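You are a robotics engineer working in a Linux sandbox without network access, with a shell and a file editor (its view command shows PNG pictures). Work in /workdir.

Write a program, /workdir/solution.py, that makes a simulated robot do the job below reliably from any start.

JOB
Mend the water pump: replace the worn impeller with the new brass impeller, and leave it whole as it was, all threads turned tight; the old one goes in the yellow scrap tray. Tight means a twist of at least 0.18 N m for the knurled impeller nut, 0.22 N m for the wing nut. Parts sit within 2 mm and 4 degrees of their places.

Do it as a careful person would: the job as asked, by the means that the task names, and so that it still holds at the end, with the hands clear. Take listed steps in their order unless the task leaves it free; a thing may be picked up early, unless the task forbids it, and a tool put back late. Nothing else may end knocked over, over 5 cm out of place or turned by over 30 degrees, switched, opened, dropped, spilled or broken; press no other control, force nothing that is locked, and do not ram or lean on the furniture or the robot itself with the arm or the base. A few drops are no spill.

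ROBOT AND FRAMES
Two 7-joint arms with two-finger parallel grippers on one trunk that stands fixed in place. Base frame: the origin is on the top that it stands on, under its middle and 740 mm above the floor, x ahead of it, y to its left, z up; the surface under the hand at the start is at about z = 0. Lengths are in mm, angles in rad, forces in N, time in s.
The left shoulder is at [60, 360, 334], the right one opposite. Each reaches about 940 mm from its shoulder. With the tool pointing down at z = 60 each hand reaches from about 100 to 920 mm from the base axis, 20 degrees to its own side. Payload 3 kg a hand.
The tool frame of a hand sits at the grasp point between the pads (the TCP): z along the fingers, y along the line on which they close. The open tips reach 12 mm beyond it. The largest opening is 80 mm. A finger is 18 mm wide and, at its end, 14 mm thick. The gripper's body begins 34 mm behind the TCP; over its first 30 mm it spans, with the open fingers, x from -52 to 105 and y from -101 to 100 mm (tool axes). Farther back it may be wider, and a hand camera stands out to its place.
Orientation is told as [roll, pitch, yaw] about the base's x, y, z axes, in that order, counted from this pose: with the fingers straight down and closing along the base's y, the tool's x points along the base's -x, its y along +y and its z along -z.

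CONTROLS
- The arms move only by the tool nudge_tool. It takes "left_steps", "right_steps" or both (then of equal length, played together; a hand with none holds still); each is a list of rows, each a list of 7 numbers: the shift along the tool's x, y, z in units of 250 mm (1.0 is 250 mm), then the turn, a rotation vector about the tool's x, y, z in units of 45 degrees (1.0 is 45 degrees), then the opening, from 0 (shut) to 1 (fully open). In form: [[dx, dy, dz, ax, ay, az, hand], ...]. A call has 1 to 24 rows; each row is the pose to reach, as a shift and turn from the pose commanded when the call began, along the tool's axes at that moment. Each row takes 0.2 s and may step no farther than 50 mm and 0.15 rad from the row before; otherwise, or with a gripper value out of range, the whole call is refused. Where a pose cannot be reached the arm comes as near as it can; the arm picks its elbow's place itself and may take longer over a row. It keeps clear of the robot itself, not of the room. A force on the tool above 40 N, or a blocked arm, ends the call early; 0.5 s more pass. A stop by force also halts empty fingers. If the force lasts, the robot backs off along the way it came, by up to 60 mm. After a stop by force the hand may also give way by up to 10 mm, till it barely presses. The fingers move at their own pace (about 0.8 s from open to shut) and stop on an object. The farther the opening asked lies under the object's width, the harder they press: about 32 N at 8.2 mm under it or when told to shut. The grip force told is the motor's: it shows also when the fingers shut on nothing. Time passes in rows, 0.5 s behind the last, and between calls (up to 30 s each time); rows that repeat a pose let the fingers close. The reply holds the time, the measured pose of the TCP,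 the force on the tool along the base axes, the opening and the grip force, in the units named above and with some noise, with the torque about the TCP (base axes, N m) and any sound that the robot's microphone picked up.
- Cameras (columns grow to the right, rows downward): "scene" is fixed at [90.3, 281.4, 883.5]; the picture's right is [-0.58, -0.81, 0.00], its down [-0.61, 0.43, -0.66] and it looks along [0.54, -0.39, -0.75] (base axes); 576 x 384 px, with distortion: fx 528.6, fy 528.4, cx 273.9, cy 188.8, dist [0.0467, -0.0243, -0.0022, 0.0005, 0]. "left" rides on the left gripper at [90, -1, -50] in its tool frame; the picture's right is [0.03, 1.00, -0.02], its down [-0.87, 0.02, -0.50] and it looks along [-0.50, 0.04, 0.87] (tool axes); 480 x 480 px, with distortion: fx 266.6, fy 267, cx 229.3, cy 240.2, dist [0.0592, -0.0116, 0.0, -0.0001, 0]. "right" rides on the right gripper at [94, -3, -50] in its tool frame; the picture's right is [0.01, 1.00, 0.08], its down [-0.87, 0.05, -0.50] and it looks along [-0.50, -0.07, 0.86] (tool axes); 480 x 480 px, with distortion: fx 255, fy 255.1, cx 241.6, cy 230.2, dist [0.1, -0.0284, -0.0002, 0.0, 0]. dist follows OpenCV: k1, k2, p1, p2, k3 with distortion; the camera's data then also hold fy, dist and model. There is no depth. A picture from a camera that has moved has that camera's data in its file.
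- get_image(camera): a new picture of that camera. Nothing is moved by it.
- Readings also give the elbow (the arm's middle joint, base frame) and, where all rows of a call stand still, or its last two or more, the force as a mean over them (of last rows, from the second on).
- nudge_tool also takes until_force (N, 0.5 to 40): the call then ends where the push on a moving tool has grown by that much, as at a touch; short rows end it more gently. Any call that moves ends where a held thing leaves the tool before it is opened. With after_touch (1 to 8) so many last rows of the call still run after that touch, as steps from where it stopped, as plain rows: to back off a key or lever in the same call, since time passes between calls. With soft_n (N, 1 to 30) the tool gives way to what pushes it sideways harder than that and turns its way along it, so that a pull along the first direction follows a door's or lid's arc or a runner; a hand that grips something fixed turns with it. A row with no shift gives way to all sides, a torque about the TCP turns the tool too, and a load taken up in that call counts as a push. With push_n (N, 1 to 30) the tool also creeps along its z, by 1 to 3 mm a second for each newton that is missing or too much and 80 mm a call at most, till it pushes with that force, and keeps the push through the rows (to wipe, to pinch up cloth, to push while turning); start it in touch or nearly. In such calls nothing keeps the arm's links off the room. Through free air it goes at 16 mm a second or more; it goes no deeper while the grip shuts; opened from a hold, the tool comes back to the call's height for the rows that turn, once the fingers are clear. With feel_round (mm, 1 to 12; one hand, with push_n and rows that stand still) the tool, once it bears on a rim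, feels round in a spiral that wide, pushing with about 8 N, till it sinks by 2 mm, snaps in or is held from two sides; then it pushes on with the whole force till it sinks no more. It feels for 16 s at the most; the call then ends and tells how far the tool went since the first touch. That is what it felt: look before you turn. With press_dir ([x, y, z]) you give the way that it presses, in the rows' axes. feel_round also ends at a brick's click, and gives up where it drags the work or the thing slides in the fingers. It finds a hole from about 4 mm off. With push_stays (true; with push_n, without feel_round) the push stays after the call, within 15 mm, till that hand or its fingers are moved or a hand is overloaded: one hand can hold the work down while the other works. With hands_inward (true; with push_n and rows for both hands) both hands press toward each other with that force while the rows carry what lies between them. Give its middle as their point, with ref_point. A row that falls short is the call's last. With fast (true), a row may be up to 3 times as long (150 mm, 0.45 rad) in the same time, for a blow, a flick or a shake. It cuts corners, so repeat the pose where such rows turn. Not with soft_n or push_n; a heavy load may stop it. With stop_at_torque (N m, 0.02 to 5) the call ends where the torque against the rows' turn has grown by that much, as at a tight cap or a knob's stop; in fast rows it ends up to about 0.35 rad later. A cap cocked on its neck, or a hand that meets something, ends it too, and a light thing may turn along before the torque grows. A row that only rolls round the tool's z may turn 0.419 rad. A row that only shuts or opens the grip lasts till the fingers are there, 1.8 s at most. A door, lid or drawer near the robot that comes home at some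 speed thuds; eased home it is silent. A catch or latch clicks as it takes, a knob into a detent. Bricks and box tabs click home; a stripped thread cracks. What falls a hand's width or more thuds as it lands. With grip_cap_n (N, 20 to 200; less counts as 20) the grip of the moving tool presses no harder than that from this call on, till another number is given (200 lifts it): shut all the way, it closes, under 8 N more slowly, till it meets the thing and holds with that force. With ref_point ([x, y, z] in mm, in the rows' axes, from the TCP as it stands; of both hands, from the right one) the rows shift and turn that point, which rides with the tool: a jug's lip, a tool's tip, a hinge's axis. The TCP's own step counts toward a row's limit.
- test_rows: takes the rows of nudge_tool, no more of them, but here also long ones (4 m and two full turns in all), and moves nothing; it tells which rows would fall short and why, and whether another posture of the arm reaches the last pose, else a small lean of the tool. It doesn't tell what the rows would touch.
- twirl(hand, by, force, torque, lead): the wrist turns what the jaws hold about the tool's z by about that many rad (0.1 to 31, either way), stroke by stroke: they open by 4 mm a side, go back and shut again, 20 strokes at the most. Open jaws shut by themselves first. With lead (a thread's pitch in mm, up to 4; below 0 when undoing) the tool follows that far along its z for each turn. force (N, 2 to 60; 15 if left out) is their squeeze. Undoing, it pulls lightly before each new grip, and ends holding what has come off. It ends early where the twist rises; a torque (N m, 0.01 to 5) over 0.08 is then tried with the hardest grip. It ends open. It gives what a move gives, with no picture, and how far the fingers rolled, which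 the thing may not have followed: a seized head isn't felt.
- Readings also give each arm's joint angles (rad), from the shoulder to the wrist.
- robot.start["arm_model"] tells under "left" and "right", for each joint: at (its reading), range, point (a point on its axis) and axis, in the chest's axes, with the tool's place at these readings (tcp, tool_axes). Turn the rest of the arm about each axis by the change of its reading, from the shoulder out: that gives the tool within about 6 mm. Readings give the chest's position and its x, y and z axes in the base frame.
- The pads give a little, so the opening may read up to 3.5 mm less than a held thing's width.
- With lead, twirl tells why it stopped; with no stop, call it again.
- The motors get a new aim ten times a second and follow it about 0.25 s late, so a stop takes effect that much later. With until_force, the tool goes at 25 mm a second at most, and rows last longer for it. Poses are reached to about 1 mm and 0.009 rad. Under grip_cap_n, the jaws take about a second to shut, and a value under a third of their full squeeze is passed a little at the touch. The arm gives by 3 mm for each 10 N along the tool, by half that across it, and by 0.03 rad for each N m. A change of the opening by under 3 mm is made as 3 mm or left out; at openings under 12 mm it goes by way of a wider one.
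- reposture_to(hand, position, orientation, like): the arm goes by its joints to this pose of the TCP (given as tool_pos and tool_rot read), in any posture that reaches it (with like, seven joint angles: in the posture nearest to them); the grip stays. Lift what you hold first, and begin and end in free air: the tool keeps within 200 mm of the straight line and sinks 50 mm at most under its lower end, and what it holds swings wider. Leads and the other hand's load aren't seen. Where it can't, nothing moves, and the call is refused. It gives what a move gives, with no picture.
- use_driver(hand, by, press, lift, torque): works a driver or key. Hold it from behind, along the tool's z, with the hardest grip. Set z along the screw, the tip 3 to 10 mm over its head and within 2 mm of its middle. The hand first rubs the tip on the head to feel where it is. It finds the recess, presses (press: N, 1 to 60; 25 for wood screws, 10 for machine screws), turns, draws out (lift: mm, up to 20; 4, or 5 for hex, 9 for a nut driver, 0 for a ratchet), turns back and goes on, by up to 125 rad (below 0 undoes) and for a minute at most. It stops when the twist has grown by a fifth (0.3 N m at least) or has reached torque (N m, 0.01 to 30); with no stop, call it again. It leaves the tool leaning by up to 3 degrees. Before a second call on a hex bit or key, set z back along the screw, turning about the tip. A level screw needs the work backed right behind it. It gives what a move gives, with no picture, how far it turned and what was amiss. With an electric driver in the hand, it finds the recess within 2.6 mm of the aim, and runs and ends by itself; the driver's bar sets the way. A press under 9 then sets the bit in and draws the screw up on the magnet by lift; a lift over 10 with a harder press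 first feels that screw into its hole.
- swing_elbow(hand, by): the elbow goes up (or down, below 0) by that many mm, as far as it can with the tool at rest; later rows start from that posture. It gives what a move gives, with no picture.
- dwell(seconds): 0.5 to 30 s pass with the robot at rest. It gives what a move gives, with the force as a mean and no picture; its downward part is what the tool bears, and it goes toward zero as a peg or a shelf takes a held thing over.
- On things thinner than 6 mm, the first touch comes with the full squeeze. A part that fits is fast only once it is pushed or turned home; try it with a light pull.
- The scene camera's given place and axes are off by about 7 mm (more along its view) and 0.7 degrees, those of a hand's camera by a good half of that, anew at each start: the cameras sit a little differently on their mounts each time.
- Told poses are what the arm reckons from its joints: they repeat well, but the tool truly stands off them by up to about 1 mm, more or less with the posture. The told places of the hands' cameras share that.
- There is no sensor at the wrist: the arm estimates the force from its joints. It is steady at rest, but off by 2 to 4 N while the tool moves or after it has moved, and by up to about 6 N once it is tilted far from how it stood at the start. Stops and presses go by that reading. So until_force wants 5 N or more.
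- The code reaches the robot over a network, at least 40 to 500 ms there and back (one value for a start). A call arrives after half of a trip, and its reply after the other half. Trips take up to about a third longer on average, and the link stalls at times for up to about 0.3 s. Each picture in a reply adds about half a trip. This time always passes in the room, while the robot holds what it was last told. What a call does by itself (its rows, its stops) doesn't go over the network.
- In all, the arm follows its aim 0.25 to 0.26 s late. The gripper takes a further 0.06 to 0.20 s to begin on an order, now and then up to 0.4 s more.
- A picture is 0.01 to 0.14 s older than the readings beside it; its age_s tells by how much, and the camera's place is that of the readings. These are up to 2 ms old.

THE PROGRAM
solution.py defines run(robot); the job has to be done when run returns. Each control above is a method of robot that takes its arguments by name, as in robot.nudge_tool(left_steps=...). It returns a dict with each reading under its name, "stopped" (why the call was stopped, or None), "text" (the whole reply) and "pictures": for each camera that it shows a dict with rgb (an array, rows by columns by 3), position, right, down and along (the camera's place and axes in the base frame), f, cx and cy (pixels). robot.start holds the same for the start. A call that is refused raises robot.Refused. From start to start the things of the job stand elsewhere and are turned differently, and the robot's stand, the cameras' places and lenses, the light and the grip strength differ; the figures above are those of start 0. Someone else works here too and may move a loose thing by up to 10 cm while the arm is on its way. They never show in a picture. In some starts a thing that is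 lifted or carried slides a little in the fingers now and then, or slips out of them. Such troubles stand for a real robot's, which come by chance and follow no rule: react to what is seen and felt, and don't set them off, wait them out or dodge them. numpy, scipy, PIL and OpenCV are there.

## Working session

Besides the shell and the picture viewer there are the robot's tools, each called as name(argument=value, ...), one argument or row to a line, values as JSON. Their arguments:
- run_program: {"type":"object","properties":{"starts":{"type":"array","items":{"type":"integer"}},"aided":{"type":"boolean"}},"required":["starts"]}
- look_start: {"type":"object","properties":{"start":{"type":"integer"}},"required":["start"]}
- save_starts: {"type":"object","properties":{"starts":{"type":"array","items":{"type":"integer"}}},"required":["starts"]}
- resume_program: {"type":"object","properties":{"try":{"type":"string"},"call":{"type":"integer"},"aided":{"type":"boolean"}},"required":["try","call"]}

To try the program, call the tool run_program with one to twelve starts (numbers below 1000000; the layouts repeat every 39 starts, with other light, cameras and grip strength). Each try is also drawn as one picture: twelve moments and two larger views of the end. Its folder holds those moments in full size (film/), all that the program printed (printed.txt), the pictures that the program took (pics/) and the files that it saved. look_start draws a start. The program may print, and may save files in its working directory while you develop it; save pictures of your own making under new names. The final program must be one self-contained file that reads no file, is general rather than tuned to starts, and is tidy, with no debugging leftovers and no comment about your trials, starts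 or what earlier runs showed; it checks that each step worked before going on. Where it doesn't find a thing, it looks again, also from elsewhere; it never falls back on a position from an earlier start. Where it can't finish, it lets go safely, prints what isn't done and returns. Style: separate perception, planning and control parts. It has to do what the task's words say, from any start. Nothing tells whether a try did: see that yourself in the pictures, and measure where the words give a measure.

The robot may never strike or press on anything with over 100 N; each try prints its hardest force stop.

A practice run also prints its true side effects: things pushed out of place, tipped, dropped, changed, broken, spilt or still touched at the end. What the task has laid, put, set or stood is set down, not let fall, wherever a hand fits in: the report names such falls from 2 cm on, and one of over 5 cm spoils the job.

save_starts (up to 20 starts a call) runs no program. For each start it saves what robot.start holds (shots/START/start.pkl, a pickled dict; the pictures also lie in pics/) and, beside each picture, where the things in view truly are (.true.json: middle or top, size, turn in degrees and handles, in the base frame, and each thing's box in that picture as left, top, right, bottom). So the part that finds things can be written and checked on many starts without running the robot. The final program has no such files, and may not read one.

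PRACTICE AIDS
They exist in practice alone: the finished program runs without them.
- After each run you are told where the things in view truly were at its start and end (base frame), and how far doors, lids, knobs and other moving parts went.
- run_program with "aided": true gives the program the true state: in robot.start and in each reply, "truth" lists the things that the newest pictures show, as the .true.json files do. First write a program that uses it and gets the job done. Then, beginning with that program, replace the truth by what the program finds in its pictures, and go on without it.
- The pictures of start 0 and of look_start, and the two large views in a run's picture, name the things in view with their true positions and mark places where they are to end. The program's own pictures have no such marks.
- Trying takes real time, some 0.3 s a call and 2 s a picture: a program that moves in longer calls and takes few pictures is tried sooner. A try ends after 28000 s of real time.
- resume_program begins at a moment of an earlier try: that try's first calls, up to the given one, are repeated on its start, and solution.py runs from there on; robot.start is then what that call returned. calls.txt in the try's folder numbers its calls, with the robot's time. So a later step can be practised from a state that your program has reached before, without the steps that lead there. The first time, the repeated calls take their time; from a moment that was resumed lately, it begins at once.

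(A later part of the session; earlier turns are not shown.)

```bash
cd /workdir/src; cat d_scene.py
```

```text
# --------------------------------------------------------------------------------------
# Perception: the pump, the bench and the loose things
# --------------------------------------------------------------------------------------

# Scores of an outline's fit: worth a closer look, enough where a part is expected, enough anywhere.
GLIMPSED, SEEN, FOUND = 0.25, 0.29, 0.4


@dataclass
class Pump:
    """The pump's foot on the bench. Its studs lie along its x, its outlet toward its -y."""
    position: np.ndarray
    yaw: float
    scale: float

    def at(self, x, y, z):
        return self.position + yawed(self.yaw) @ (x, y, z) * self.scale

    def part(self, name, kind, x=0.0):
        seat = self.at(x, 0, kind.seat)
        return Part(name, kind, self.scale, seat, seat, yawed(self.yaw))

    def parts(self):
        """Its parts on their seats, in the order in which they come off."""
        return [self.part("first wing nut", WING_NUT, -STUD_OFFSET),
                self.part("second wing nut", WING_NUT, STUD_OFFSET),
                self.part("cover", COVER),
                self.part("knurled nut", KNURLED_NUT),
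                self.part("worn impeller", IMPELLER)]

    def cover_outline(self, outline):
        return placed(outline, self.at(0, 0, COVER.seat), yawed(self.yaw), self.scale)

    def body(self):
        return np.array([self.at(*(radius * heading(k * PI / 6) + z * UP)) for k in range(12)
                         for radius, z in ((48, 10), (60, 112), (60, 148), (24, PUMP_TOP))])

    def bears(self, part):
        """Whether a part sits on its seat or, if it is a nut, on its thread."""
        square = part.kind.thread > 0 or abs(wrap(part.yaw - self.yaw, part.kind.period)) < 0.055
        return square and part.on_pump and part.rise < (part.kind.thread + 2) * part.scale


@dataclass(eq=False)
class Part:
    """A part, with the place of its foot in the whole pump and its pose as last known."""
    name: str
    kind: Kind
    scale: float
    seat: np.ndarray
    position: np.ndarray
    axes: np.ndarray
    twist: float = 0.0
    lost: bool = False      # it may lie anywhere and in any way
    fallen: bool = False    # it was not set down where it lies

    @property
    def height(self):
        return self.kind.height * self.scale

    @property
    def width(self):
        return self.kind.width * self.scale

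    @property
    def yaw(self):
        return yaw_of(self.axes[:, 0])

    @property
    def tilt(self):
        return math.acos(np.clip(self.axes[2, 2], -1, 1))

    @property
    def toppled(self):
        return self.tilt * self.kind.radius > 4

    @property
    def middle(self):
        return self.position + self.axes[:, 2] * self.height / 2

    def posed(self, middle, axes):
        return replace(self, position=middle - axes[:, 2] * self.height / 2, axes=axes)

    @property
    def rise(self):
        return self.position[2] - self.seat[2]

    @property
    def on_pump(self):
        return apart(self.position, self.seat) < 4 and self.rise > -4 and not self.toppled

    def outline(self):
        return placed(self.kind.outline, self.position, self.axes, self.scale)


@dataclass
class Tray:
    position: np.ndarray
    yaw: float
    side: float

    def holds(self, points):
        local = (points - self.position) @ yawed(self.yaw)
        return np.abs(local[..., :2]).max(-1) < self.side / 2


def tealness(view, points):
    tone = nearest(blurred(view.tone, 1.2), view.project(points))
    return tone[..., 1] - tone[..., 0]


def pump_candidates(views, count):
    """Places where the pictures show an upright teal body of the pump's size, best first."""
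    places = grid((300, 0, 0), 750, 10)
    feet = places.reshape(-1, 3)
    body = [45 * heading(k * PI / 6) + z * UP for k in range(12) for z in (125, 150)]
    body += [(-35, y, z) for y in (-30, 0, 30) for z in (50, 90)]
    beside = [(0, y, z) for y in (-85, 85) for z in (50, 100, 150)]
    beside += [r * heading(a) + z * UP for a in (-1, -0.35, 0.35, 1) for r, z in ((90, 160), (-90, 20))]
    votes = np.zeros(len(feet))
    for view in views:
        away = (feet - view.position) * [1, 1, 0] / (apart(feet, view.position)[:, None] + 1e-6)
        frames = np.stack([away, np.cross(UP, away), 0 * away + UP], 1)
        levels = []
        for pattern, rank in ((body, 6), (beside, 8)):
            points = feet[:, None] + np.array(pattern) @ frames
            shown = view.shows(points)
            level = np.sort(np.where(shown, tealness(view, points), np.inf), 1)[:, rank]
            levels.append(np.where(shown.mean(1) > 0.7, level, np.nan))
        votes += np.clip(np.nan_to_num(levels[0] - levels[1]), -0.05, 0.35)
    votes = blurred(votes.reshape(places.shape[:2]), 1).ravel()
    return feet[peaks(votes, feet, 120, count)]


def stud_outline(rises=(0.5, 0.5)):
    """Wing nut hubs and stud ends, in the cover's frame."""
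    end = ring(2.85, STUD_TOP - COVER.seat, 10, (TOP, WALL))
    return np.concatenate([
        placed(outline, (x, 0, z), np.eye(3)) for x, rise in zip((-STUD_OFFSET, STUD_OFFSET), rises)
        for outline, z in ((end, 0), (WING_HUB, WING_NUT.seat - COVER.seat + rise))])


def stud_yaw(views, pump):
    outline = np.concatenate([stud_outline(), COVER_EARS])
    yaws = np.arange(0, PI, 0.02)
    outlines = [placed(outline, 0, yawed(yaw), pump.scale) for yaw in yaws]
    return yaws[edge_scores(views, outlines, pump.at(0, 0, COVER.seat)[None], 2).argmax()]


def sight_pump(view, spot):
    """The pump near a spot, roughly, from one picture; None if it is not there."""
    best = (-1, None)
    for scale in np.arange(0.92, 1.22, 0.04):
        feet = grid(spot + COVER.seat * scale * UP, 75, 3).reshape(-1, 3)
        scores = edge_scores([view], [placed(COVER_RINGS, 0, np.eye(3), scale)], feet, 4)
        best = max(best, (scores.max(), (*feet[scores.argmax(), :2], 0, scale)))
    *position, scale = fit_edges([view], lambda v: Pump(v[:3], 0, v[3]).cover_outline(COVER_RINGS),
                                 best[1], (5, 5, 6, 0.05), (6, 5, 4, 3, 2))
    pump = Pump(np.array(position), 0, scale)
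    pump.yaw = stud_yaw([view], pump)
    return pump if match([view], pump.cover_outline(COVER_RINGS)) > 0.2 else None


def measure_pump(views, pump, mount):
    """Fit the pump and the camera's mounting error to pictures from all round it.

    The values fitted are the mount (6), the pump's place (3), yaw and scale, and the wing nuts' rises.
    """
    def build(values):
        for view in views:
            view.correct(values[:6])
        studs = [stud_outline(values[11:])] if len(values) > 11 else []
        return Pump(values[6:9], *values[9:11]).cover_outline(np.concatenate([COVER_RINGS, *studs]))

    def misses(values):
        middle = build(values)[:, 0].mean(0)
        pixels = np.ravel([view.project(middle) for view in views])
        return np.r_[pixels - sightings, (values - guess) / spread]

    guess = np.array([*mount, *pump.position, pump.yaw, pump.scale])
    spread = [5, 5, 9, 0.01, 0.01, 0.01, 12, 12, 12, 0.03, 0.05]
    rings = build(guess)
    places = grid(rings[:, 0].mean(0), 33, 1.5).reshape(-1, 3)
    rings[:, 0] -= places.mean(0)
    sightings = np.ravel([view.project(places[edge_scores([view], [rings], places, 3).argmax()])
                          for view in views])
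    values = least_squares(misses, guess, x_scale=spread, loss="cauchy", f_scale=3).x
    values = fit_edges(views, build, values, spread, (6, 5, 4, 3, 2))
    values[9] = stud_yaw(views, Pump(values[6:9], *values[9:11]))
    values = fit_edges(views, build, [*values, 0.5, 0.5], spread + [2, 2], (4, 3, 3, 2, 2, 1.5, 1.5))
    if match(views, build(values)) < 0.45:
        raise Setback("the pictures of the pump do not agree")
    either_way = [Pump(values[6:9], values[9] + half, values[10]) for half in (0, PI)]
    return max(either_way, key=lambda way: outlet_shown(views, way)), values[:6]


def outlet_shown(views, pump):
    """How teal the pictures are where the outlet pipe should be."""
    pipe = np.array([pump.at(-18, -y, 128) for y in range(70, 110, 5)])
    return np.median(np.concatenate([tealness(view, pipe)[view.shows(pipe)] for view in views]))


def morphed(mask, operation, cells):
    disc = cv2.getStructuringElement(cv2.MORPH_ELLIPSE, (int(cells) | 1,) * 2)
    return cv2.morphologyEx(mask.astype(np.uint8), operation, disc)


class Bench:
    """Map of the bench: bare wood is where its grain agrees between the pictures."""
    CELL = 2.5

    def __init__(self, views, pump):
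        self.z = pump.position[2]
        self.places = grid(pump.position, 600, self.CELL)
        body = [pump.at(*(80 * heading(k * PI / 6) + z * UP)) for k in range(12) for z in (0, 165)]
        tones, shown = [], []
        for view in views:
            pixels = view.project(self.places)
            tones.append(sampled(blurred(view.tone, 0.7), pixels))
            shown.append(nearest((view.valid > 0) & ~view.covered_by(np.array(body)), pixels))
        tones, shown = np.array(tones), np.array(shown)
        self.wood = self.commonest(tones[shown & (apart(self.places, pump.position) < 190)])
        shade = (tones - self.wood).mean(-1)
        tint = np.linalg.norm(tones - self.wood - shade[..., None], axis=-1)
        wooden = shown & (np.abs(shade) < 0.4) & (tint < 0.14)
        self.top = (self.agreement(shade, wooden) > 0.45) & wooden.any(0)
        pale = (shown & (tones[..., 2] > self.wood[2] + 0.3)).sum(0) > 0.5 * shown.sum(0)
        self.leaflet = self.leaflet_discs(pale, pump)
        self.add_top(apart(self.places, pump.position) < 115 * pump.scale)

    @staticmethod
    def commonest(tones):
        tones = tones[::len(tones) // 600 + 1]
        alike = np.linalg.norm(tones[:, None] - tones, axis=2) < 0.2
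        return tones[alike[alike.sum(1).argmax()]].mean(0)

    @staticmethod
    def agreement(shades, masks):
        """Correlation of the wood's grain between the pictures, cell by cell."""
        grains = []
        masks = [morphed(mask, cv2.MORPH_ERODE, 3) for mask in masks]
        for shade, mask in zip(shades, masks):
            grain = (shade - blurred(shade * mask, 3) / (blurred(mask, 3) + 1e-3)) * mask
            grains.append(grain / np.sqrt(blurred(grain ** 2, 4) / (blurred(mask, 4) + 1e-3) + 1e-5))
        power = sum(grain ** 2 for grain in grains)
        others = np.maximum(np.sum(masks, 0, dtype=int) - 1, 0)
        return blurred(sum(grains) ** 2 - power, 5) / (blurred(power * others, 5) + 0.5)

    def add_top(self, cells):
        """Count the cells under a known thing as part of the top."""
        top = morphed(self.top | cells, cv2.MORPH_CLOSE, 25 / self.CELL)
        labels = cv2.connectedComponents(morphed(top, cv2.MORPH_OPEN, 30 / self.CELL))[1]
        self.top = labels == labels[len(labels) // 2, len(labels) // 2]

    def under(self, point):
        return np.array([*point[:2], self.z])

    def read(self, cells, points):
        return nearest(cells, (points - self.places[0, 0])[..., :2] / self.CELL)

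    def room(self, points):
        """Distance from the points to where the known top ends."""
        depths = cv2.distanceTransform(self.top.astype(np.uint8), cv2.DIST_L2, 5)
        return self.read(depths, points) * self.CELL

    def round_about(self, centre, reach):
        """Places near a centre that are on the known top or may belong to it."""
        places = grid(self.under(centre), reach, 4).reshape(-1, 3)
        return places[(self.read(blurred(self.top, 20), places) > 0.15) | (apart(places, centre) < 80)]

    def leaflet_discs(self, pale, pump):
        """Upright cylinders (x, y, radius, top) for the pale sheet that leans behind the outlet."""
        points = pump.position + grid((0, -450, 0), 380, 10)[::-1] @ yawed(pump.yaw).T
        sheet = morphed(self.read(morphed(pale, cv2.MORPH_OPEN, 3), points), cv2.MORPH_DILATE, 3)
        _, labels, sizes, _ = cv2.connectedComponentsWithStats(morphed(sheet, cv2.MORPH_CLOSE, 15))
        sheet = (labels > 0) & (sizes[labels, cv2.CC_STAT_AREA] > 200)
        heights = np.minimum(30 * np.cumsum(sheet, 0), 300)
        near = sheet & (apart(points, pump.position) < 450)
        return np.c_[points[near][:, :2], np.zeros(near.sum()), self.z + heights[near]]


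def find_tray(views, bench):
    """The yellow square on the bench, or None."""
    floor = bench.places[::2, ::2] + 10 * UP
    total, count = np.zeros((2, *floor.shape[:2]))
    for view in views:
        tone, shown = sampled(view.tone, view.project(floor)) - bench.wood, view.shows(floor)
        total += np.clip(tone[..., :2].min(2) - tone[..., 2], 0, 0.6) * shown
        count += shown
    yellow = (blurred(total, 7) / (blurred(count, 7) + 0.15 * len(views))).ravel()
    rims = floor.reshape(-1, 3) + (TRAY_RIM - 10) * UP
    found = [(*fit_tray(views, rims[k]), yellow[k]) for k in peaks(yellow, rims, 150, 2)]
    score, tray, _ = max(found, key=lambda entry: entry[0] * entry[2])
    return tray if score > 0.55 else None


def fit_tray(views, centre):
    square = repeated(4, line((0.5, -0.38, 0), (0.5, 0.38, 0), 8))

    def build(values):
        return placed(square, (*values[:2], centre[2]), yawed(values[2]), values[3])

    places = grid(centre, 24, 4).reshape(-1, 3)
    shapes = [(yaw, side) for yaw in np.arange(0, PI / 2, 0.08) for side in range(135, 170, 8)]
    scores = edge_scores(views, [placed(square, 0, yawed(yaw), side) for yaw, side in shapes], places, 4)
    shape, place = np.unravel_index(scores.argmax(), scores.shape)
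    x, y, yaw, side = values = fit_edges(views, build, [*places[place, :2], *shapes[shape]],
                                         (4, 4, 0.1, 8), (5, 3, 2))
    return match(views, build(values)), Tray(np.array([x, y, centre[2] - TRAY_RIM]), yaw, side)


def match(views, outline):
    """How well a placed outline lies on the pictures' edges."""
    centre = outline[:, 0].mean(0)
    return edge_scores(views, [placed(outline, -centre, np.eye(3))], centre[None])[0, 0]


def spun(axes, period, radius, step):
    """The axes turned about the upright through a period, in steps that move a rim by step."""
    count = max(1, round(period * radius / (1.2 * step)))
    return [yawed(period * (k - count // 2) / count) @ axes for k in range(count)]


def all_stances(part, step):
    kind, stances = part.kind, []
    for tilt, spin in ((0, 0), *kind.lying):
        axes = yawed(part.yaw) @ turn([tilt, 0, 0]) @ yawed(spin)
        stances += spun(axes, 2 * PI if tilt % PI else kind.period, kind.radius, step)
    return stances


def search_part(views, part, stances, grounds, step, count):
    """The likeliest poses of a part among the given axes and the places that it may rest on."""
    middles = grounds + UP * part.height / 2
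    scores = edge_scores(views, [part.posed(0, axes).outline() for axes in stances], middles, step)
    return [part.posed(middles[k], stances[scores[:, k].argmax()])
            for k in peaks(scores.max(0), middles, 1.2 * step, count)]


def refine_part(views, part, spread):
    """Score and pose of a part, fitted within the spread of its x, y, z, tilt and spin."""
    def moved(values):
        return part.posed(values[:3], part.axes @ turn(values[3:]))

    *shift, tilt, spin = spread
    spread = np.array([*shift, tilt, tilt, spin * bool(part.kind.period)]) + 1e-5
    fitted = moved(fit_edges(views, lambda values: moved(values).outline(), [*part.middle, 0, 0, 0],
                             spread, (4, 3, 2, 2, 1.5)))
    return match(views, fitted.outline()), fitted


def best_first(sightings):
    return sorted(sightings, key=lambda sighting: -sighting[0])


def locate_part(views, part, stances, grounds, step, spread, count):
    guesses = search_part(views, part, stances, grounds, step, count)
    return best_first(refine_part(views, guess, spread) for guess in guesses)[0]


def locate_on_seat(views, part):
    """A part that sits on its studs or shaft, at any height."""
    kind = part.kind
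    feet = part.seat + np.arange(-1, (kind.entry - kind.seat) * part.scale, 1.0)[:, None] * UP
    stances = spun(yawed(part.yaw), kind.period, kind.radius, 1.0)
    return locate_part(views, part, stances, feet, 1.0, (0.5, 0.5, 2, 0, 0.1), 2)


def locate_standing(views, part, centre, tray):
    """A part that stands on the bench or in the tray, near a place on the bench."""
    kind = part.kind
    feet = grid(centre, 14, kind.search_step).reshape(-1, 3)
    feet[tray.holds(feet), 2] += TRAY_FLOOR
    stances = spun(yawed(part.yaw), kind.period, kind.radius, kind.search_step)
    return locate_part(views, part, stances, feet, kind.search_step, (3, 3, 0.3, 0, 0.1), 5)


def locate_lying(views, part, centre, heights):
    """A part that lies in any way near a place, at about one of the heights over it."""
    step = max(3, part.kind.search_step)
    grounds = np.concatenate([grid(centre + z * UP, 12, step).reshape(-1, 3) for z in heights])
    stances = all_stances(part, step)
    score, seen = locate_part(views, part, stances, grounds, step, (3, 3, 3, 0.2, 0.1), 3 * len(heights))
    times_shown = sum(view.shows(seen.outline()[:, 0]).mean() for view in views)
    return score * min(1, times_shown / 1.6), seen


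def locate_in_hand(view, part):
    """A held part, which may have slid down between the pads."""
    feet = part.position - np.arange(-3, 14, 0.6)[:, None] * UP
    stances = spun(part.axes, 1.1 if part.kind is WING_NUT else 0, part.kind.radius, 0.6)
    spin = 0 if part.kind is IMPELLER else 0.1
    return locate_part([view], part, stances, feet, 0.6, (1, 0.5, 2, 0, spin), 3)


def likely_places(views, part, places, count):
    """Those of the places where the pictures show a large part's rings or a small part's clutter."""
    middles = places + UP * part.height / 2
    shown = np.array([view.shows(middles) for view in views])
    if part.kind.rings is None:
        scores = np.where(shown, [view.clutter(middles) for view in views], np.inf).min(0)
    else:
        scores = edge_scores(views, [placed(part.kind.rings, 0, np.eye(3), part.scale)], places, 5)[0]
    return places[peaks(np.where(shown.sum(0) > 1, scores, -np.inf), places, 20, count)]


def guess_lying(views, part, places, heights):
    """Scores and poses of a part at the likeliest of the places."""
    count = 10 if part.kind.thread else 3
    return [locate_lying(views, part, place, heights) for place in likely_places(views, part, places, count)]


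def find_spare(views, pump, bench, tray):
    """The new impeller on the bench, or None."""
    spare = pump.part("brass impeller", IMPELLER)
    places = likely_places(views, spare, bench.round_about(pump.position, 500), 6)
    score, spare = best_first(locate_standing(views, spare, place, tray) for place in places)[0]
    return spare if score >= FOUND else None
```

```bash
cd /workdir/src; cat e_planning.py
```

```text
# --------------------------------------------------------------------------------------
# Planning
# --------------------------------------------------------------------------------------

IMPOSSIBLE = 1000.0
TIP_LENGTH, FINGER_WIDTH, WIDEST = 12.0, 18.0, 80.0
CAMERA_AHEAD, CAMERA_BEHIND = 90.0, 50.0
HAND_RADIUS, HEADROOM = 125.0, 40.0
TRUNK = (0, 0)

# The underside of the hand as balls, in the tool's frame: body, plug, camera and wrist.
BALL = 10.0
HAND_BALLS = np.array([(x, y, z) for x in (-12, 12) for y in np.linspace(-91, 91, 11) for z in (-44, -85)]
                      + [(-42, y, z) for y in (-18, 0, 18) for z in (-55, -95)]
                      + [(x, y, -48) for x in (35, 57, 79, 100) for y in (-13, 13)]
                      + [42 * heading(k * PI / 5) + z * UP for k in range(10) for z in (-120, -170)])
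FINGER_BALLS = ((7, 2), (10, -18), (22, -20))   # outward from the pad, and along the tool

# How far the hand can tip about its closing line, low over the bench; above 0 the camera sinks.
PITCHES = np.linspace(-0.85, 0.4, 11)


def pitched_pose(tips, yaw, pitch):
    """Hand pose that is straight over a point and has its finger tips as high as that."""
    height = TIP_LENGTH * math.cos(pitch) + FINGER_WIDTH / 2 * abs(math.sin(pitch))
    return np.array([*tips + height * UP, *pitch * heading(yaw - PI / 2)[:2], yaw])


def opening_for(part):
    return part.width + 15


def working_level(pump):
    """Height that clears the pump; it is greater near the trunk, where the arm dips as it swerves."""
    return pump.at(0, 0, PUMP_TOP)[2] + HEADROOM + 28 * (apart(pump.position, TRUNK) < 350)


def unrest(tilt):
    """How badly a tilt suits for letting a part go: nearly upright is best, flat on its side next."""
    return np.where(tilt < 0.78, tilt, 0.9 + np.abs(tilt - 1.5))


def cheapest(options, complaint):
    """The best of options that each begin with their cost."""
    cost, *choice = min(options, key=lambda option: option[0])
    if cost >= IMPOSSIBLE:
        raise Setback(complaint)
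    return choice


class Reach:
    """What one arm can reach. A pose's roll is its yaw, counted from the middle of the wrist's range."""
    SHORTEST, EASIEST, LONGEST = 215.0, 600.0, 713.0
    UPPER_ARM, FOREARM, FOREARM_CRANK = 326.6, 392.8, 0.212
    WRIST_BEHIND, WRIST_ASIDE = 207.0, 88.0
    ROLL = 2.35

    def __init__(self, start, side):
        chest, axes = np.array(start["chest position"]), np.array(start["chest axes"])
        model = start["arm_model"][side]
        self.rest, self.hinges = np.array(model["at"]), model["axis"] @ axes
        self.pivots = chest + model["point"] @ axes
        self.tool = chest + model["tcp"] @ axes, (model["tool_axes"] @ axes).T
        self.shoulder = self.pivots[1]
        self.wall_side = np.array([0, np.sign(self.shoulder[1]), 0])    # the elbow must not go there
        self.handedness = np.sign(self.hinges[0, 2])
        self.roll_middle = -self.handedness * np.mean(model["range"][6])

    def tool_at(self, joints):
        position, axes = self.tool
        turns = turn(self.hinges * (joints - self.rest)[:, None])
        for pivot, rotation in zip(self.pivots[::-1], turns[::-1]):
            position, axes = pivot + rotation @ (position - pivot), rotation @ axes
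        return position, axes

    def posture(self, pose):
        """Joint angles for a pose that have the elbow straight up, between shoulder and wrist."""
        def miss(joints):
            position, axes = self.tool_at(joints)
            return np.r_[(position - pose[:3]) / 200, (axes - hand_axes(pose)).ravel(), joints[2]]

        swing, roll = self.handedness * np.array([self.bearing(pose), self.bearing(pose) - pose[5]])
        return least_squares(miss, [swing, 0.3, 0, 1.8, 0, 1.0, roll], max_nfev=30).x

    def effort(self, places):
        """How far the places lie from the arm's easiest reach."""
        return np.abs(apart(places, self.shoulder) - self.EASIEST)

    def bearing(self, position):
        return yaw_of(position[:3] - self.shoulder)

    def middle_yaw(self, position):
        return self.bearing(position) + self.roll_middle

    def roll(self, pose):
        return pose[5] - self.middle_yaw(pose)

    def wrist(self, pose):
        """The wrist's place, counted from the shoulder."""
        back = -hand_axes(pose)[:, 2]
        flange = pose[:3] + self.WRIST_BEHIND * back - self.shoulder
        across = flange - (flange @ back) * back
        return flange - self.WRIST_ASIDE * across / np.linalg.norm(across)

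    def slopes(self, wrist):
        """How steeply the upper arm rises to the elbow, and the forearm falls to the wrist."""
        span = np.linalg.norm(wrist)
        rise = math.asin(wrist[2] / span)
        return (angle_between(span, self.UPPER_ARM, self.FOREARM) + rise,
                angle_between(span, self.FOREARM, self.UPPER_ARM) - rise + self.FOREARM_CRANK)

    def overreach(self, pose):
        """1 if the wrist is too far from the shoulder, -1 if it is too near, else 0."""
        x, y, z = wrist = self.wrist(pose)
        jut = self.UPPER_ARM * min(math.cos(self.slopes(wrist)[0]), 0) * heading(yaw_of(wrist))
        if math.hypot(x, y, max(z, 0)) < self.SHORTEST or jut @ self.wall_side > 40:
            return -1
        return int(math.hypot(x, y, z) > self.LONGEST)

    def drags_elbow(self, pose):
        """Whether the hand leans sideways on so straight a wrist that the elbow swings out."""
        wrist = self.wrist(pose)
        outward, sideways, _ = -hand_axes(pose)[:, 2] @ yawed(yaw_of(wrist))
        bend = math.acos(-outward) - self.slopes(wrist)[1]
        return bend < -0.2 or abs(sideways) > 0.12 + 0.8 * max(bend, 0)

    def allows(self, pose):
        return not (abs(self.roll(pose)) > self.ROLL + 0.1 or self.overreach(pose)
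                    or self.overreach(changed(pose, rise=20)) or self.drags_elbow(pose))

    def leaned(self, pose):
        """The pose, with the fingers tipped outward or inward as far as it takes to reach it."""
        pose = np.array(pose, float)
        for _ in range(60):
            way = self.overreach(pose)
            if not way:
                break
            pose[3:5] += 0.01 * way * heading(self.bearing(pose) - PI / 2)[:2]
        return pose

    def raised(self, pose, level):
        return self.leaned(changed(pose, z=max(pose[2], level)))

    def yaws(self, position, yaw, period):
        """All yaws that the wrist can take there and that differ from yaw by whole periods."""
        middle = self.middle_yaw(position)
        lowest = middle - self.ROLL
        return np.arange(lowest + (yaw - lowest) % period, middle + self.ROLL, period)

    def detour(self, start, end):
        """Poses on the way at which the hand turns, if it would else pass close by the trunk."""
        way = np.linspace(start, end, 9)
        if apart(way, TRUNK).min() > 165:
            return []
        position = 210 * heading(yaw_of(way[4])) + way[4, 2] * UP
        return [self.leaned(upright_pose(position, self.middle_yaw(position) + self.roll(pose)))
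                for pose in (start, end)]

    def viewpoint(self, target, height, roll, slant, tilt=0.0):
        """Pose that has the camera at a height over the target, which it sees at a slant."""
        yaw = self.middle_yaw(target) + roll
        pose = np.array([0, 0, 0, *tilt * heading(yaw + PI / 2)[:2], yaw])
        camera = target + height * (UP + math.tan(slant) * heading(yaw + PI))
        pose[:3] = camera - hand_axes(pose) @ (CAMERA_AHEAD, 0, -CAMERA_BEHIND)
        return self.leaned(pose)


@dataclass
class Hold:
    """How a part sits in the hand: its foot and axes in the tool's frame."""
    position: np.ndarray
    axes: np.ndarray

    @classmethod
    def of(cls, part, pose):
        axes = hand_axes(pose)
        return cls((part.position - pose[:3]) @ axes, axes.T @ part.axes)

    def hand_for(self, position, axes, yaw_near):
        tool = axes @ self.axes.T
        return hand_pose(position - tool @ self.position, tool, yaw_near)

    def part_at(self, part, pose):
        axes = hand_axes(pose)
        return replace(part, position=pose[:3] + axes @ self.position, axes=axes @ self.axes)


ANY_YAW = np.arange(24) * PI / 12


@dataclass
class Goal:
    """Where a part's foot is to go, and the yaws that it may have there."""
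    position: np.ndarray
    yaws: np.ndarray

    def nearest_yaw(self, yaw):
        return yaw if self.yaws is ANY_YAW else self.yaws[np.abs(wrap(self.yaws - yaw)).argmin()]


class Planner:
    """Chooses places and hand poses that keep clear of all that is known on the bench.

    Obstacles are upright cylinders, called discs: (x, y, radius, height of the top).
    """

    def __init__(self, reach, pump, bench, tray, parts):
        self.reach, self.pump, self.bench, self.tray, self.parts = reach, pump, bench, tray, parts
        self.level = working_level(pump)
        self.shunned = []   # hand poses that have led to trouble

    def robot_discs(self):
        x, y, z = self.reach.shoulder
        return [(*TRUNK, 30, 900), (*TRUNK, 55, 100), (x, y, 90, z + 100), (x, -y, 145, z + 100)]

    def pump_discs(self):
        """Body, shaft and outlet; lugs and studs; base plate."""
        discs = [(0, 0, 58, COVER.seat), (0, 0, 4, SHAFT_TOP), (-18, -75, 15, 143), (-18, -100, 20, 146)]
        for x in (-STUD_OFFSET, STUD_OFFSET):
            discs += [(x, 0, 13, COVER.seat), (x, 0, 4, STUD_TOP)]
        discs += [(x, y, 24, 14) for x in (-56, -19, 19, 56) for y in (-56, -19, 19, 56)]
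        return [(*self.pump.at(x, y, 0)[:2], radius * self.pump.scale, self.pump.at(x, y, top)[2])
                for x, y, radius, top in discs]

    @staticmethod
    def part_discs(part):
        return [(*(part.position + part.axes[:, 0] * x * part.scale)[:2], radius * part.scale,
                 part.position[2] + height * part.scale) for x, radius, height in part.kind.discs]

    def tray_discs(self):
        walls = repeated(4, line((0.49, -0.49, 0), (0.49, 0.49, 0), 14))
        points = placed(walls, self.tray.position, yawed(self.tray.yaw), self.tray.side)[:, 0]
        return [(x, y, 4, z + TRAY_RIM + 3) for x, y, z in points]

    def obstacles(self, but):
        loose = [disc for part in self.parts if part is not but for disc in self.part_discs(part)]
        fixed = self.robot_discs() + self.pump_discs() + self.tray_discs()
        return np.concatenate([fixed + loose, self.bench.leaflet])

    def has_room(self, part, seen):
        """False if a part was seen where something else is."""
        if not part.kind.thread and seen.rise > -4:
            return True
        obstacles = self.obstacles(part)
        inside = apart(obstacles, seen.middle) < obstacles[:, 2] - 5
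        return not (inside & (obstacles[:, 3] > seen.middle[2])).any()

    def in_the_open(self, part, seen):
        obstacles = self.obstacles(part)
        return min(self.bench.room(seen.middle), (apart(obstacles, seen.middle) - obstacles[:, 2]).min()) > 10

    def clearance(self, pose, opening, obstacles):
        """Smallest gap between the hand, coming down to the pose, and the obstacles."""
        fingers = [(0, side * (opening / 2 + y), z) for side in (-1, 1) for y, z in FINGER_BALLS]
        axes, obstacles = hand_axes(pose), obstacles[apart(obstacles, pose) < 300]
        wrist = -180 * axes[:, 2] - Reach.WRIST_ASIDE * heading(self.reach.bearing(pose))
        centres = pose[:3] + np.vstack([np.vstack([HAND_BALLS, fingers]) @ axes.T, wrist])
        beside = apart(centres[:, None], obstacles) - obstacles[:, 2]
        gaps = np.maximum(beside, centres[:, 2:] - obstacles[:, 3]).min(1, initial=np.inf)
        return min(gaps[:-1].min() - BALL, gaps[-1] - 65)

    def strain(self, pose, opening, obstacles):
        """Cost of a pose, from the wrist's roll, the lean and the nearness of any obstacles."""
        if not self.reach.allows(pose):
            return np.inf
        gap = np.inf if obstacles is None else self.clearance(pose, opening, obstacles)
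        nearness = 0.2 * max(0, 25 - gap) ** 2 + IMPOSSIBLE * (gap < 0)
        failures = sum(apart(pose, bad) < 25 and abs(pose[5] - bad[5]) < 0.3 for bad in self.shunned)
        return self.reach.roll(pose) ** 2 + 60 * np.linalg.norm(pose[3:5]) + nearness + 100 * failures

    def highest_near(self, start, end, discs, distance):
        """Top of the discs near the hand's way, whether it goes straight or round the shoulder."""
        straight = np.linspace(start[:3], end[:3], 15) - self.reach.shoulder
        stretch = apart(straight, (0, 0))
        curved = straight * (np.linspace(stretch[0], stretch[-1], 15) / stretch)[:, None]
        way = self.reach.shoulder + np.vstack([straight, curved])
        near = apart(way[:, None], discs).min(0) < discs[:, 2] + distance
        return discs[near, 3].max(initial=self.bench.z)

    def passing_level(self, start, end, load, hang):
        """Height for going from pose to pose; a load is kept low where nothing tall is near."""
        lean = max(np.linalg.norm(pose[3:5]) for pose in (start, end))
        top = self.highest_near(start, end, self.obstacles(load), HAND_RADIUS * (1 + lean))
        level = top + HEADROOM if load and top < self.bench.z + 60 else self.level
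        return max(level + max(0, hang - 25, 60 * lean - 15),
                   self.highest_near(start, end, self.bench.leaflet, HAND_RADIUS) - 15)

    def placing(self, part, hold, goal):
        """Cost and hand pose for putting a held part at its goal."""
        obstacles = self.obstacles(part) if apart(goal.position, part.seat) else None
        middle = self.reach.middle_yaw(goal.position)
        poses = [hold.hand_for(goal.position, yawed(yaw), middle) for yaw in goal.yaws]
        costs = [self.strain(pose, opening_for(part), obstacles) for pose in poses]
        return min(costs), poses[int(np.argmin(costs))]

    def grasp(self, part, goal):
        """Hand pose for taking a standing part so that it can be put at its goal, or None."""
        obstacles, options = None if part.on_pump else self.obstacles(part), []
        for yaw in self.reach.yaws(part.position, part.yaw, PI / 12):
            askew = abs(wrap(yaw - part.yaw, PI))
            if part.toppled or part.kind is WING_NUT and askew > 0.55:
                continue
            for pitch in np.arange(-12, 11) * 0.04:
                pose = pitched_pose(part.position + part.kind.tips * part.scale * UP, yaw, pitch)
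                cost = self.strain(pose, opening_for(part), obstacles)
                options.append((cost + {WING_NUT: 40, COVER: 10}.get(part.kind, 0) * askew, pose))
        best_cost, best = IMPOSSIBLE, None
        for cost, pose in sorted(options, key=lambda option: option[0]):
            if cost < best_cost:
                cost += self.placing(part, Hold.of(part, pose), goal)[0]
            if cost < best_cost:
                best_cost, best = cost, pose
        return best

    def rough_grasp(self, part):
        """Hand pose and opening for taking a part however it lies, so as to set it more upright."""
        points, obstacles, options = part.outline()[:, 0], self.obstacles(part), []
        handle = points[part.kind.outline[:, 0, 2] > part.kind.tips - 4]
        obstacles = obstacles[obstacles[:, 3] > part.middle[2] + 10]
        for yaw in self.reach.yaws(part.position, yaw_of(part.axes[:, 2 if part.toppled else 0]), PI / 12):
            closing = heading(yaw + PI / 2)
            ends = np.array([outermost(handle, closing), outermost(handle, -closing)])
            opening = np.ptp(handle @ closing) + 10
            askew = np.linalg.norm(np.cross(ends[0] - ends[1], closing)) / opening
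            tips = np.array([*ends.mean(0)[:2], max(points[:, 2].min(), ends[:, 2].min() - 10)])
            for pitch in PITCHES:
                to_edge = np.sign(pitch) * np.clip(9 - 13 * abs(pitch), -3, 3.5) * heading(yaw)
                pose = pitched_pose(tips + to_edge, yaw, pitch)
                ups = turn(np.outer(pitch - PITCHES, closing)) @ part.axes[:, 2]
                tilts = np.arccos(np.clip(ups[:, 2], -1, 0.99))
                cost = 60 * askew + 200 * unrest(tilts).min() + self.strain(pose, opening, obstacles)
                options.append((cost, pose, opening))
        return cheapest(options, f"the hand cannot get at the {part.name}")

    def righting(self, part, hold):
        """Hand pose for putting a held part on a free spot, as upright as the hand can."""
        obstacles, options = self.obstacles(part), []
        for spot in self.free_spots(part, 6):
            for yaw in self.reach.yaws(spot, 0, PI / 12):
                strains = [self.strain(pitched_pose(spot, yaw, pitch), 55, obstacles) for pitch in PITCHES]
                no_new_grip = np.mean(np.array(strains) >= IMPOSSIBLE)
                for pitch in PITCHES:
                    pose = pitched_pose(spot, yaw, pitch)
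                    there = hold.part_at(part, pose)
                    pose[2] += spot[2] - min(spot[2], there.position[2], there.outline()[:, 0, 2].min())
                    askew = abs(wrap(there.yaw - self.pump.yaw, PI)) * (part.kind is COVER)
                    cost = 300 * unrest(there.tilt) * (1 + no_new_grip) + 30 * askew
                    options.append((cost + self.strain(pose, 55, obstacles), pose))
        return cheapest(options, f"the hand cannot put the {part.name} down")[0]

    def lookout(self, part, place, roll):
        """The lowest pose, clear of everything, from which the camera sees a part at a place."""
        obstacles = self.obstacles(part)
        for height in np.arange(105 + part.kind.radius, 400, 15):
            pose = self.reach.viewpoint(place, height, roll, math.atan2(CAMERA_AHEAD - 15, height))
            if pose[2] > self.level or self.clearance(pose, WIDEST, obstacles) > 20:
                break
        return pose

    def search_centres(self, start):
        """Places on the bench to search from, nearest to the start first, all clear of the walls."""
        spots = grid(self.bench.under(start), 700, 20).reshape(-1, 3)
        tall = self.bench.leaflet[self.bench.leaflet[:, 3] > self.bench.z + 150]
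        spots = spots[(self.bench.room(spots) > 30) & (self.reach.effort(spots) < 180)]
        spots = spots[(apart(spots[:, None], tall).min(1, initial=np.inf) > 170)
                      & ((spots - self.pump.position) @ heading(self.pump.yaw + PI / 2) > -130)]
        return spots[peaks(-apart(spots, start), spots, 170, 7)]

    def hiding_places(self, part, centre):
        """Places on the bench round a centre, and on top of the pump, where a part may have landed."""
        bench = self.bench.round_about(centre, 230)
        others = np.array([disc for other in self.parts if other is not part and not other.on_pump
                           for disc in self.part_discs(other)] + [(*self.pump.position[:2], 50, 0)])
        closed = any(other.kind is COVER and other.on_pump and other is not part for other in self.parts)
        height, radius = (151, 78) if closed else (131, 42) if part.kind.thread else (148, 60)
        top = grid(self.pump.at(0, 0, height), radius * part.scale, 4).reshape(-1, 3)
        return (bench[(apart(bench[:, None], others) > others[:, 2]).all(1)],
                top[apart(top, self.pump.position) < radius * part.scale])

    def free_spots(self, part, count):
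        """The best places on the bench that have room round them and are within easy reach."""
        spots = grid(self.pump.position, 500, 10).reshape(-1, 3)
        spots = spots[(self.bench.room(spots) > 20) & ~self.tray.holds(spots)]
        things = self.obstacles(part)
        for cover in self.parts:
            if cover.kind is COVER and cover.on_pump and cover is not part:
                parked = replace(cover, position=self.free_spots(cover, 1)[0])
                things = np.vstack([things, self.part_discs(parked)])
        gaps, edges = [], []
        for x, radius, _ in part.kind.discs:
            centres = spots + heading(self.pump.yaw) * x * part.scale
            gaps.append((apart(centres[:, None], things) - things[:, 2]).min(1) - radius * part.scale)
            edges.append(self.bench.room(centres) - radius * part.scale)
        gap, edge = np.min(gaps, 0), np.min(edges, 0)
        hand_room, arm_room = ((apart(spots[:, None], tall) - tall[:, 2]).min(1)
                               for tall in (things[things[:, 3] > self.bench.z + top] for top in (45, 250)))
        stretch = apart(spots, self.reach.shoulder)
        lacks = [(35 - gap) / 3, (70 - edge) / 8, (125 - hand_room) / 10, (130 - arm_room) / 8,
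                 (stretch - 720) / 10, (380 - stretch) / 15]
        cost = sum(np.maximum(lack, 0) ** 2 for lack in lacks) + apart(spots, self.pump.position) / 50
        cost += sum(20 * (apart(spots, bad) < 60) for bad in self.shunned)
        behind_trunk = apart(np.linspace(spots, self.reach.shoulder, 12), TRUNK).min(0) < 115
        cost[(gap < 5) | (edge < 10) | (stretch > 785) | (stretch < 200) | behind_trunk] = np.inf
        if not np.isfinite(cost).any():
            raise GiveUp(f"there is no room on the bench for the {part.name}")
        return spots[peaks(-cost, spots, 50, count)]

    def parking(self, part):
        """Goal on the bench for a part that is to go back on later."""
        square = np.array([part.yaw + wrap(self.pump.yaw - part.yaw, PI)])
        return Goal(self.free_spots(part, 1)[0], square if part.kind is COVER else ANY_YAW)

    def rests(self, part):
        return not part.toppled and part.position[2] < self.bench.z + TRAY_FLOOR + 3

    def parked(self, part):
        return self.rests(part) and not self.tray.holds(part.position)

    def scrapped(self, part):
        return self.rests(part) and self.tray.holds(part.position)

    def scrapping(self, part):
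        """Goal in the tray: its middle, or its far side if the middle is too near the shoulder."""
        play = self.tray.side / 2 - part.kind.radius * part.scale - 12
        outward = np.clip(310 - apart(self.tray.position, self.reach.shoulder), 0, play)
        shift = outward * heading(self.reach.bearing(self.tray.position))
        return Goal(self.tray.position + shift + TRAY_FLOOR * UP, ANY_YAW)

    def seating(self, part):
        """Goal on the pump: the part's seat, or the top of its thread."""
        if part.kind.thread:
            return Goal(part.seat + part.kind.thread * part.scale * UP, ANY_YAW)
        period = 2 * PI if part.kind is COVER else part.kind.period
        return Goal(part.seat, self.pump.yaw + np.arange(0, 2 * PI - 0.01, period))
```

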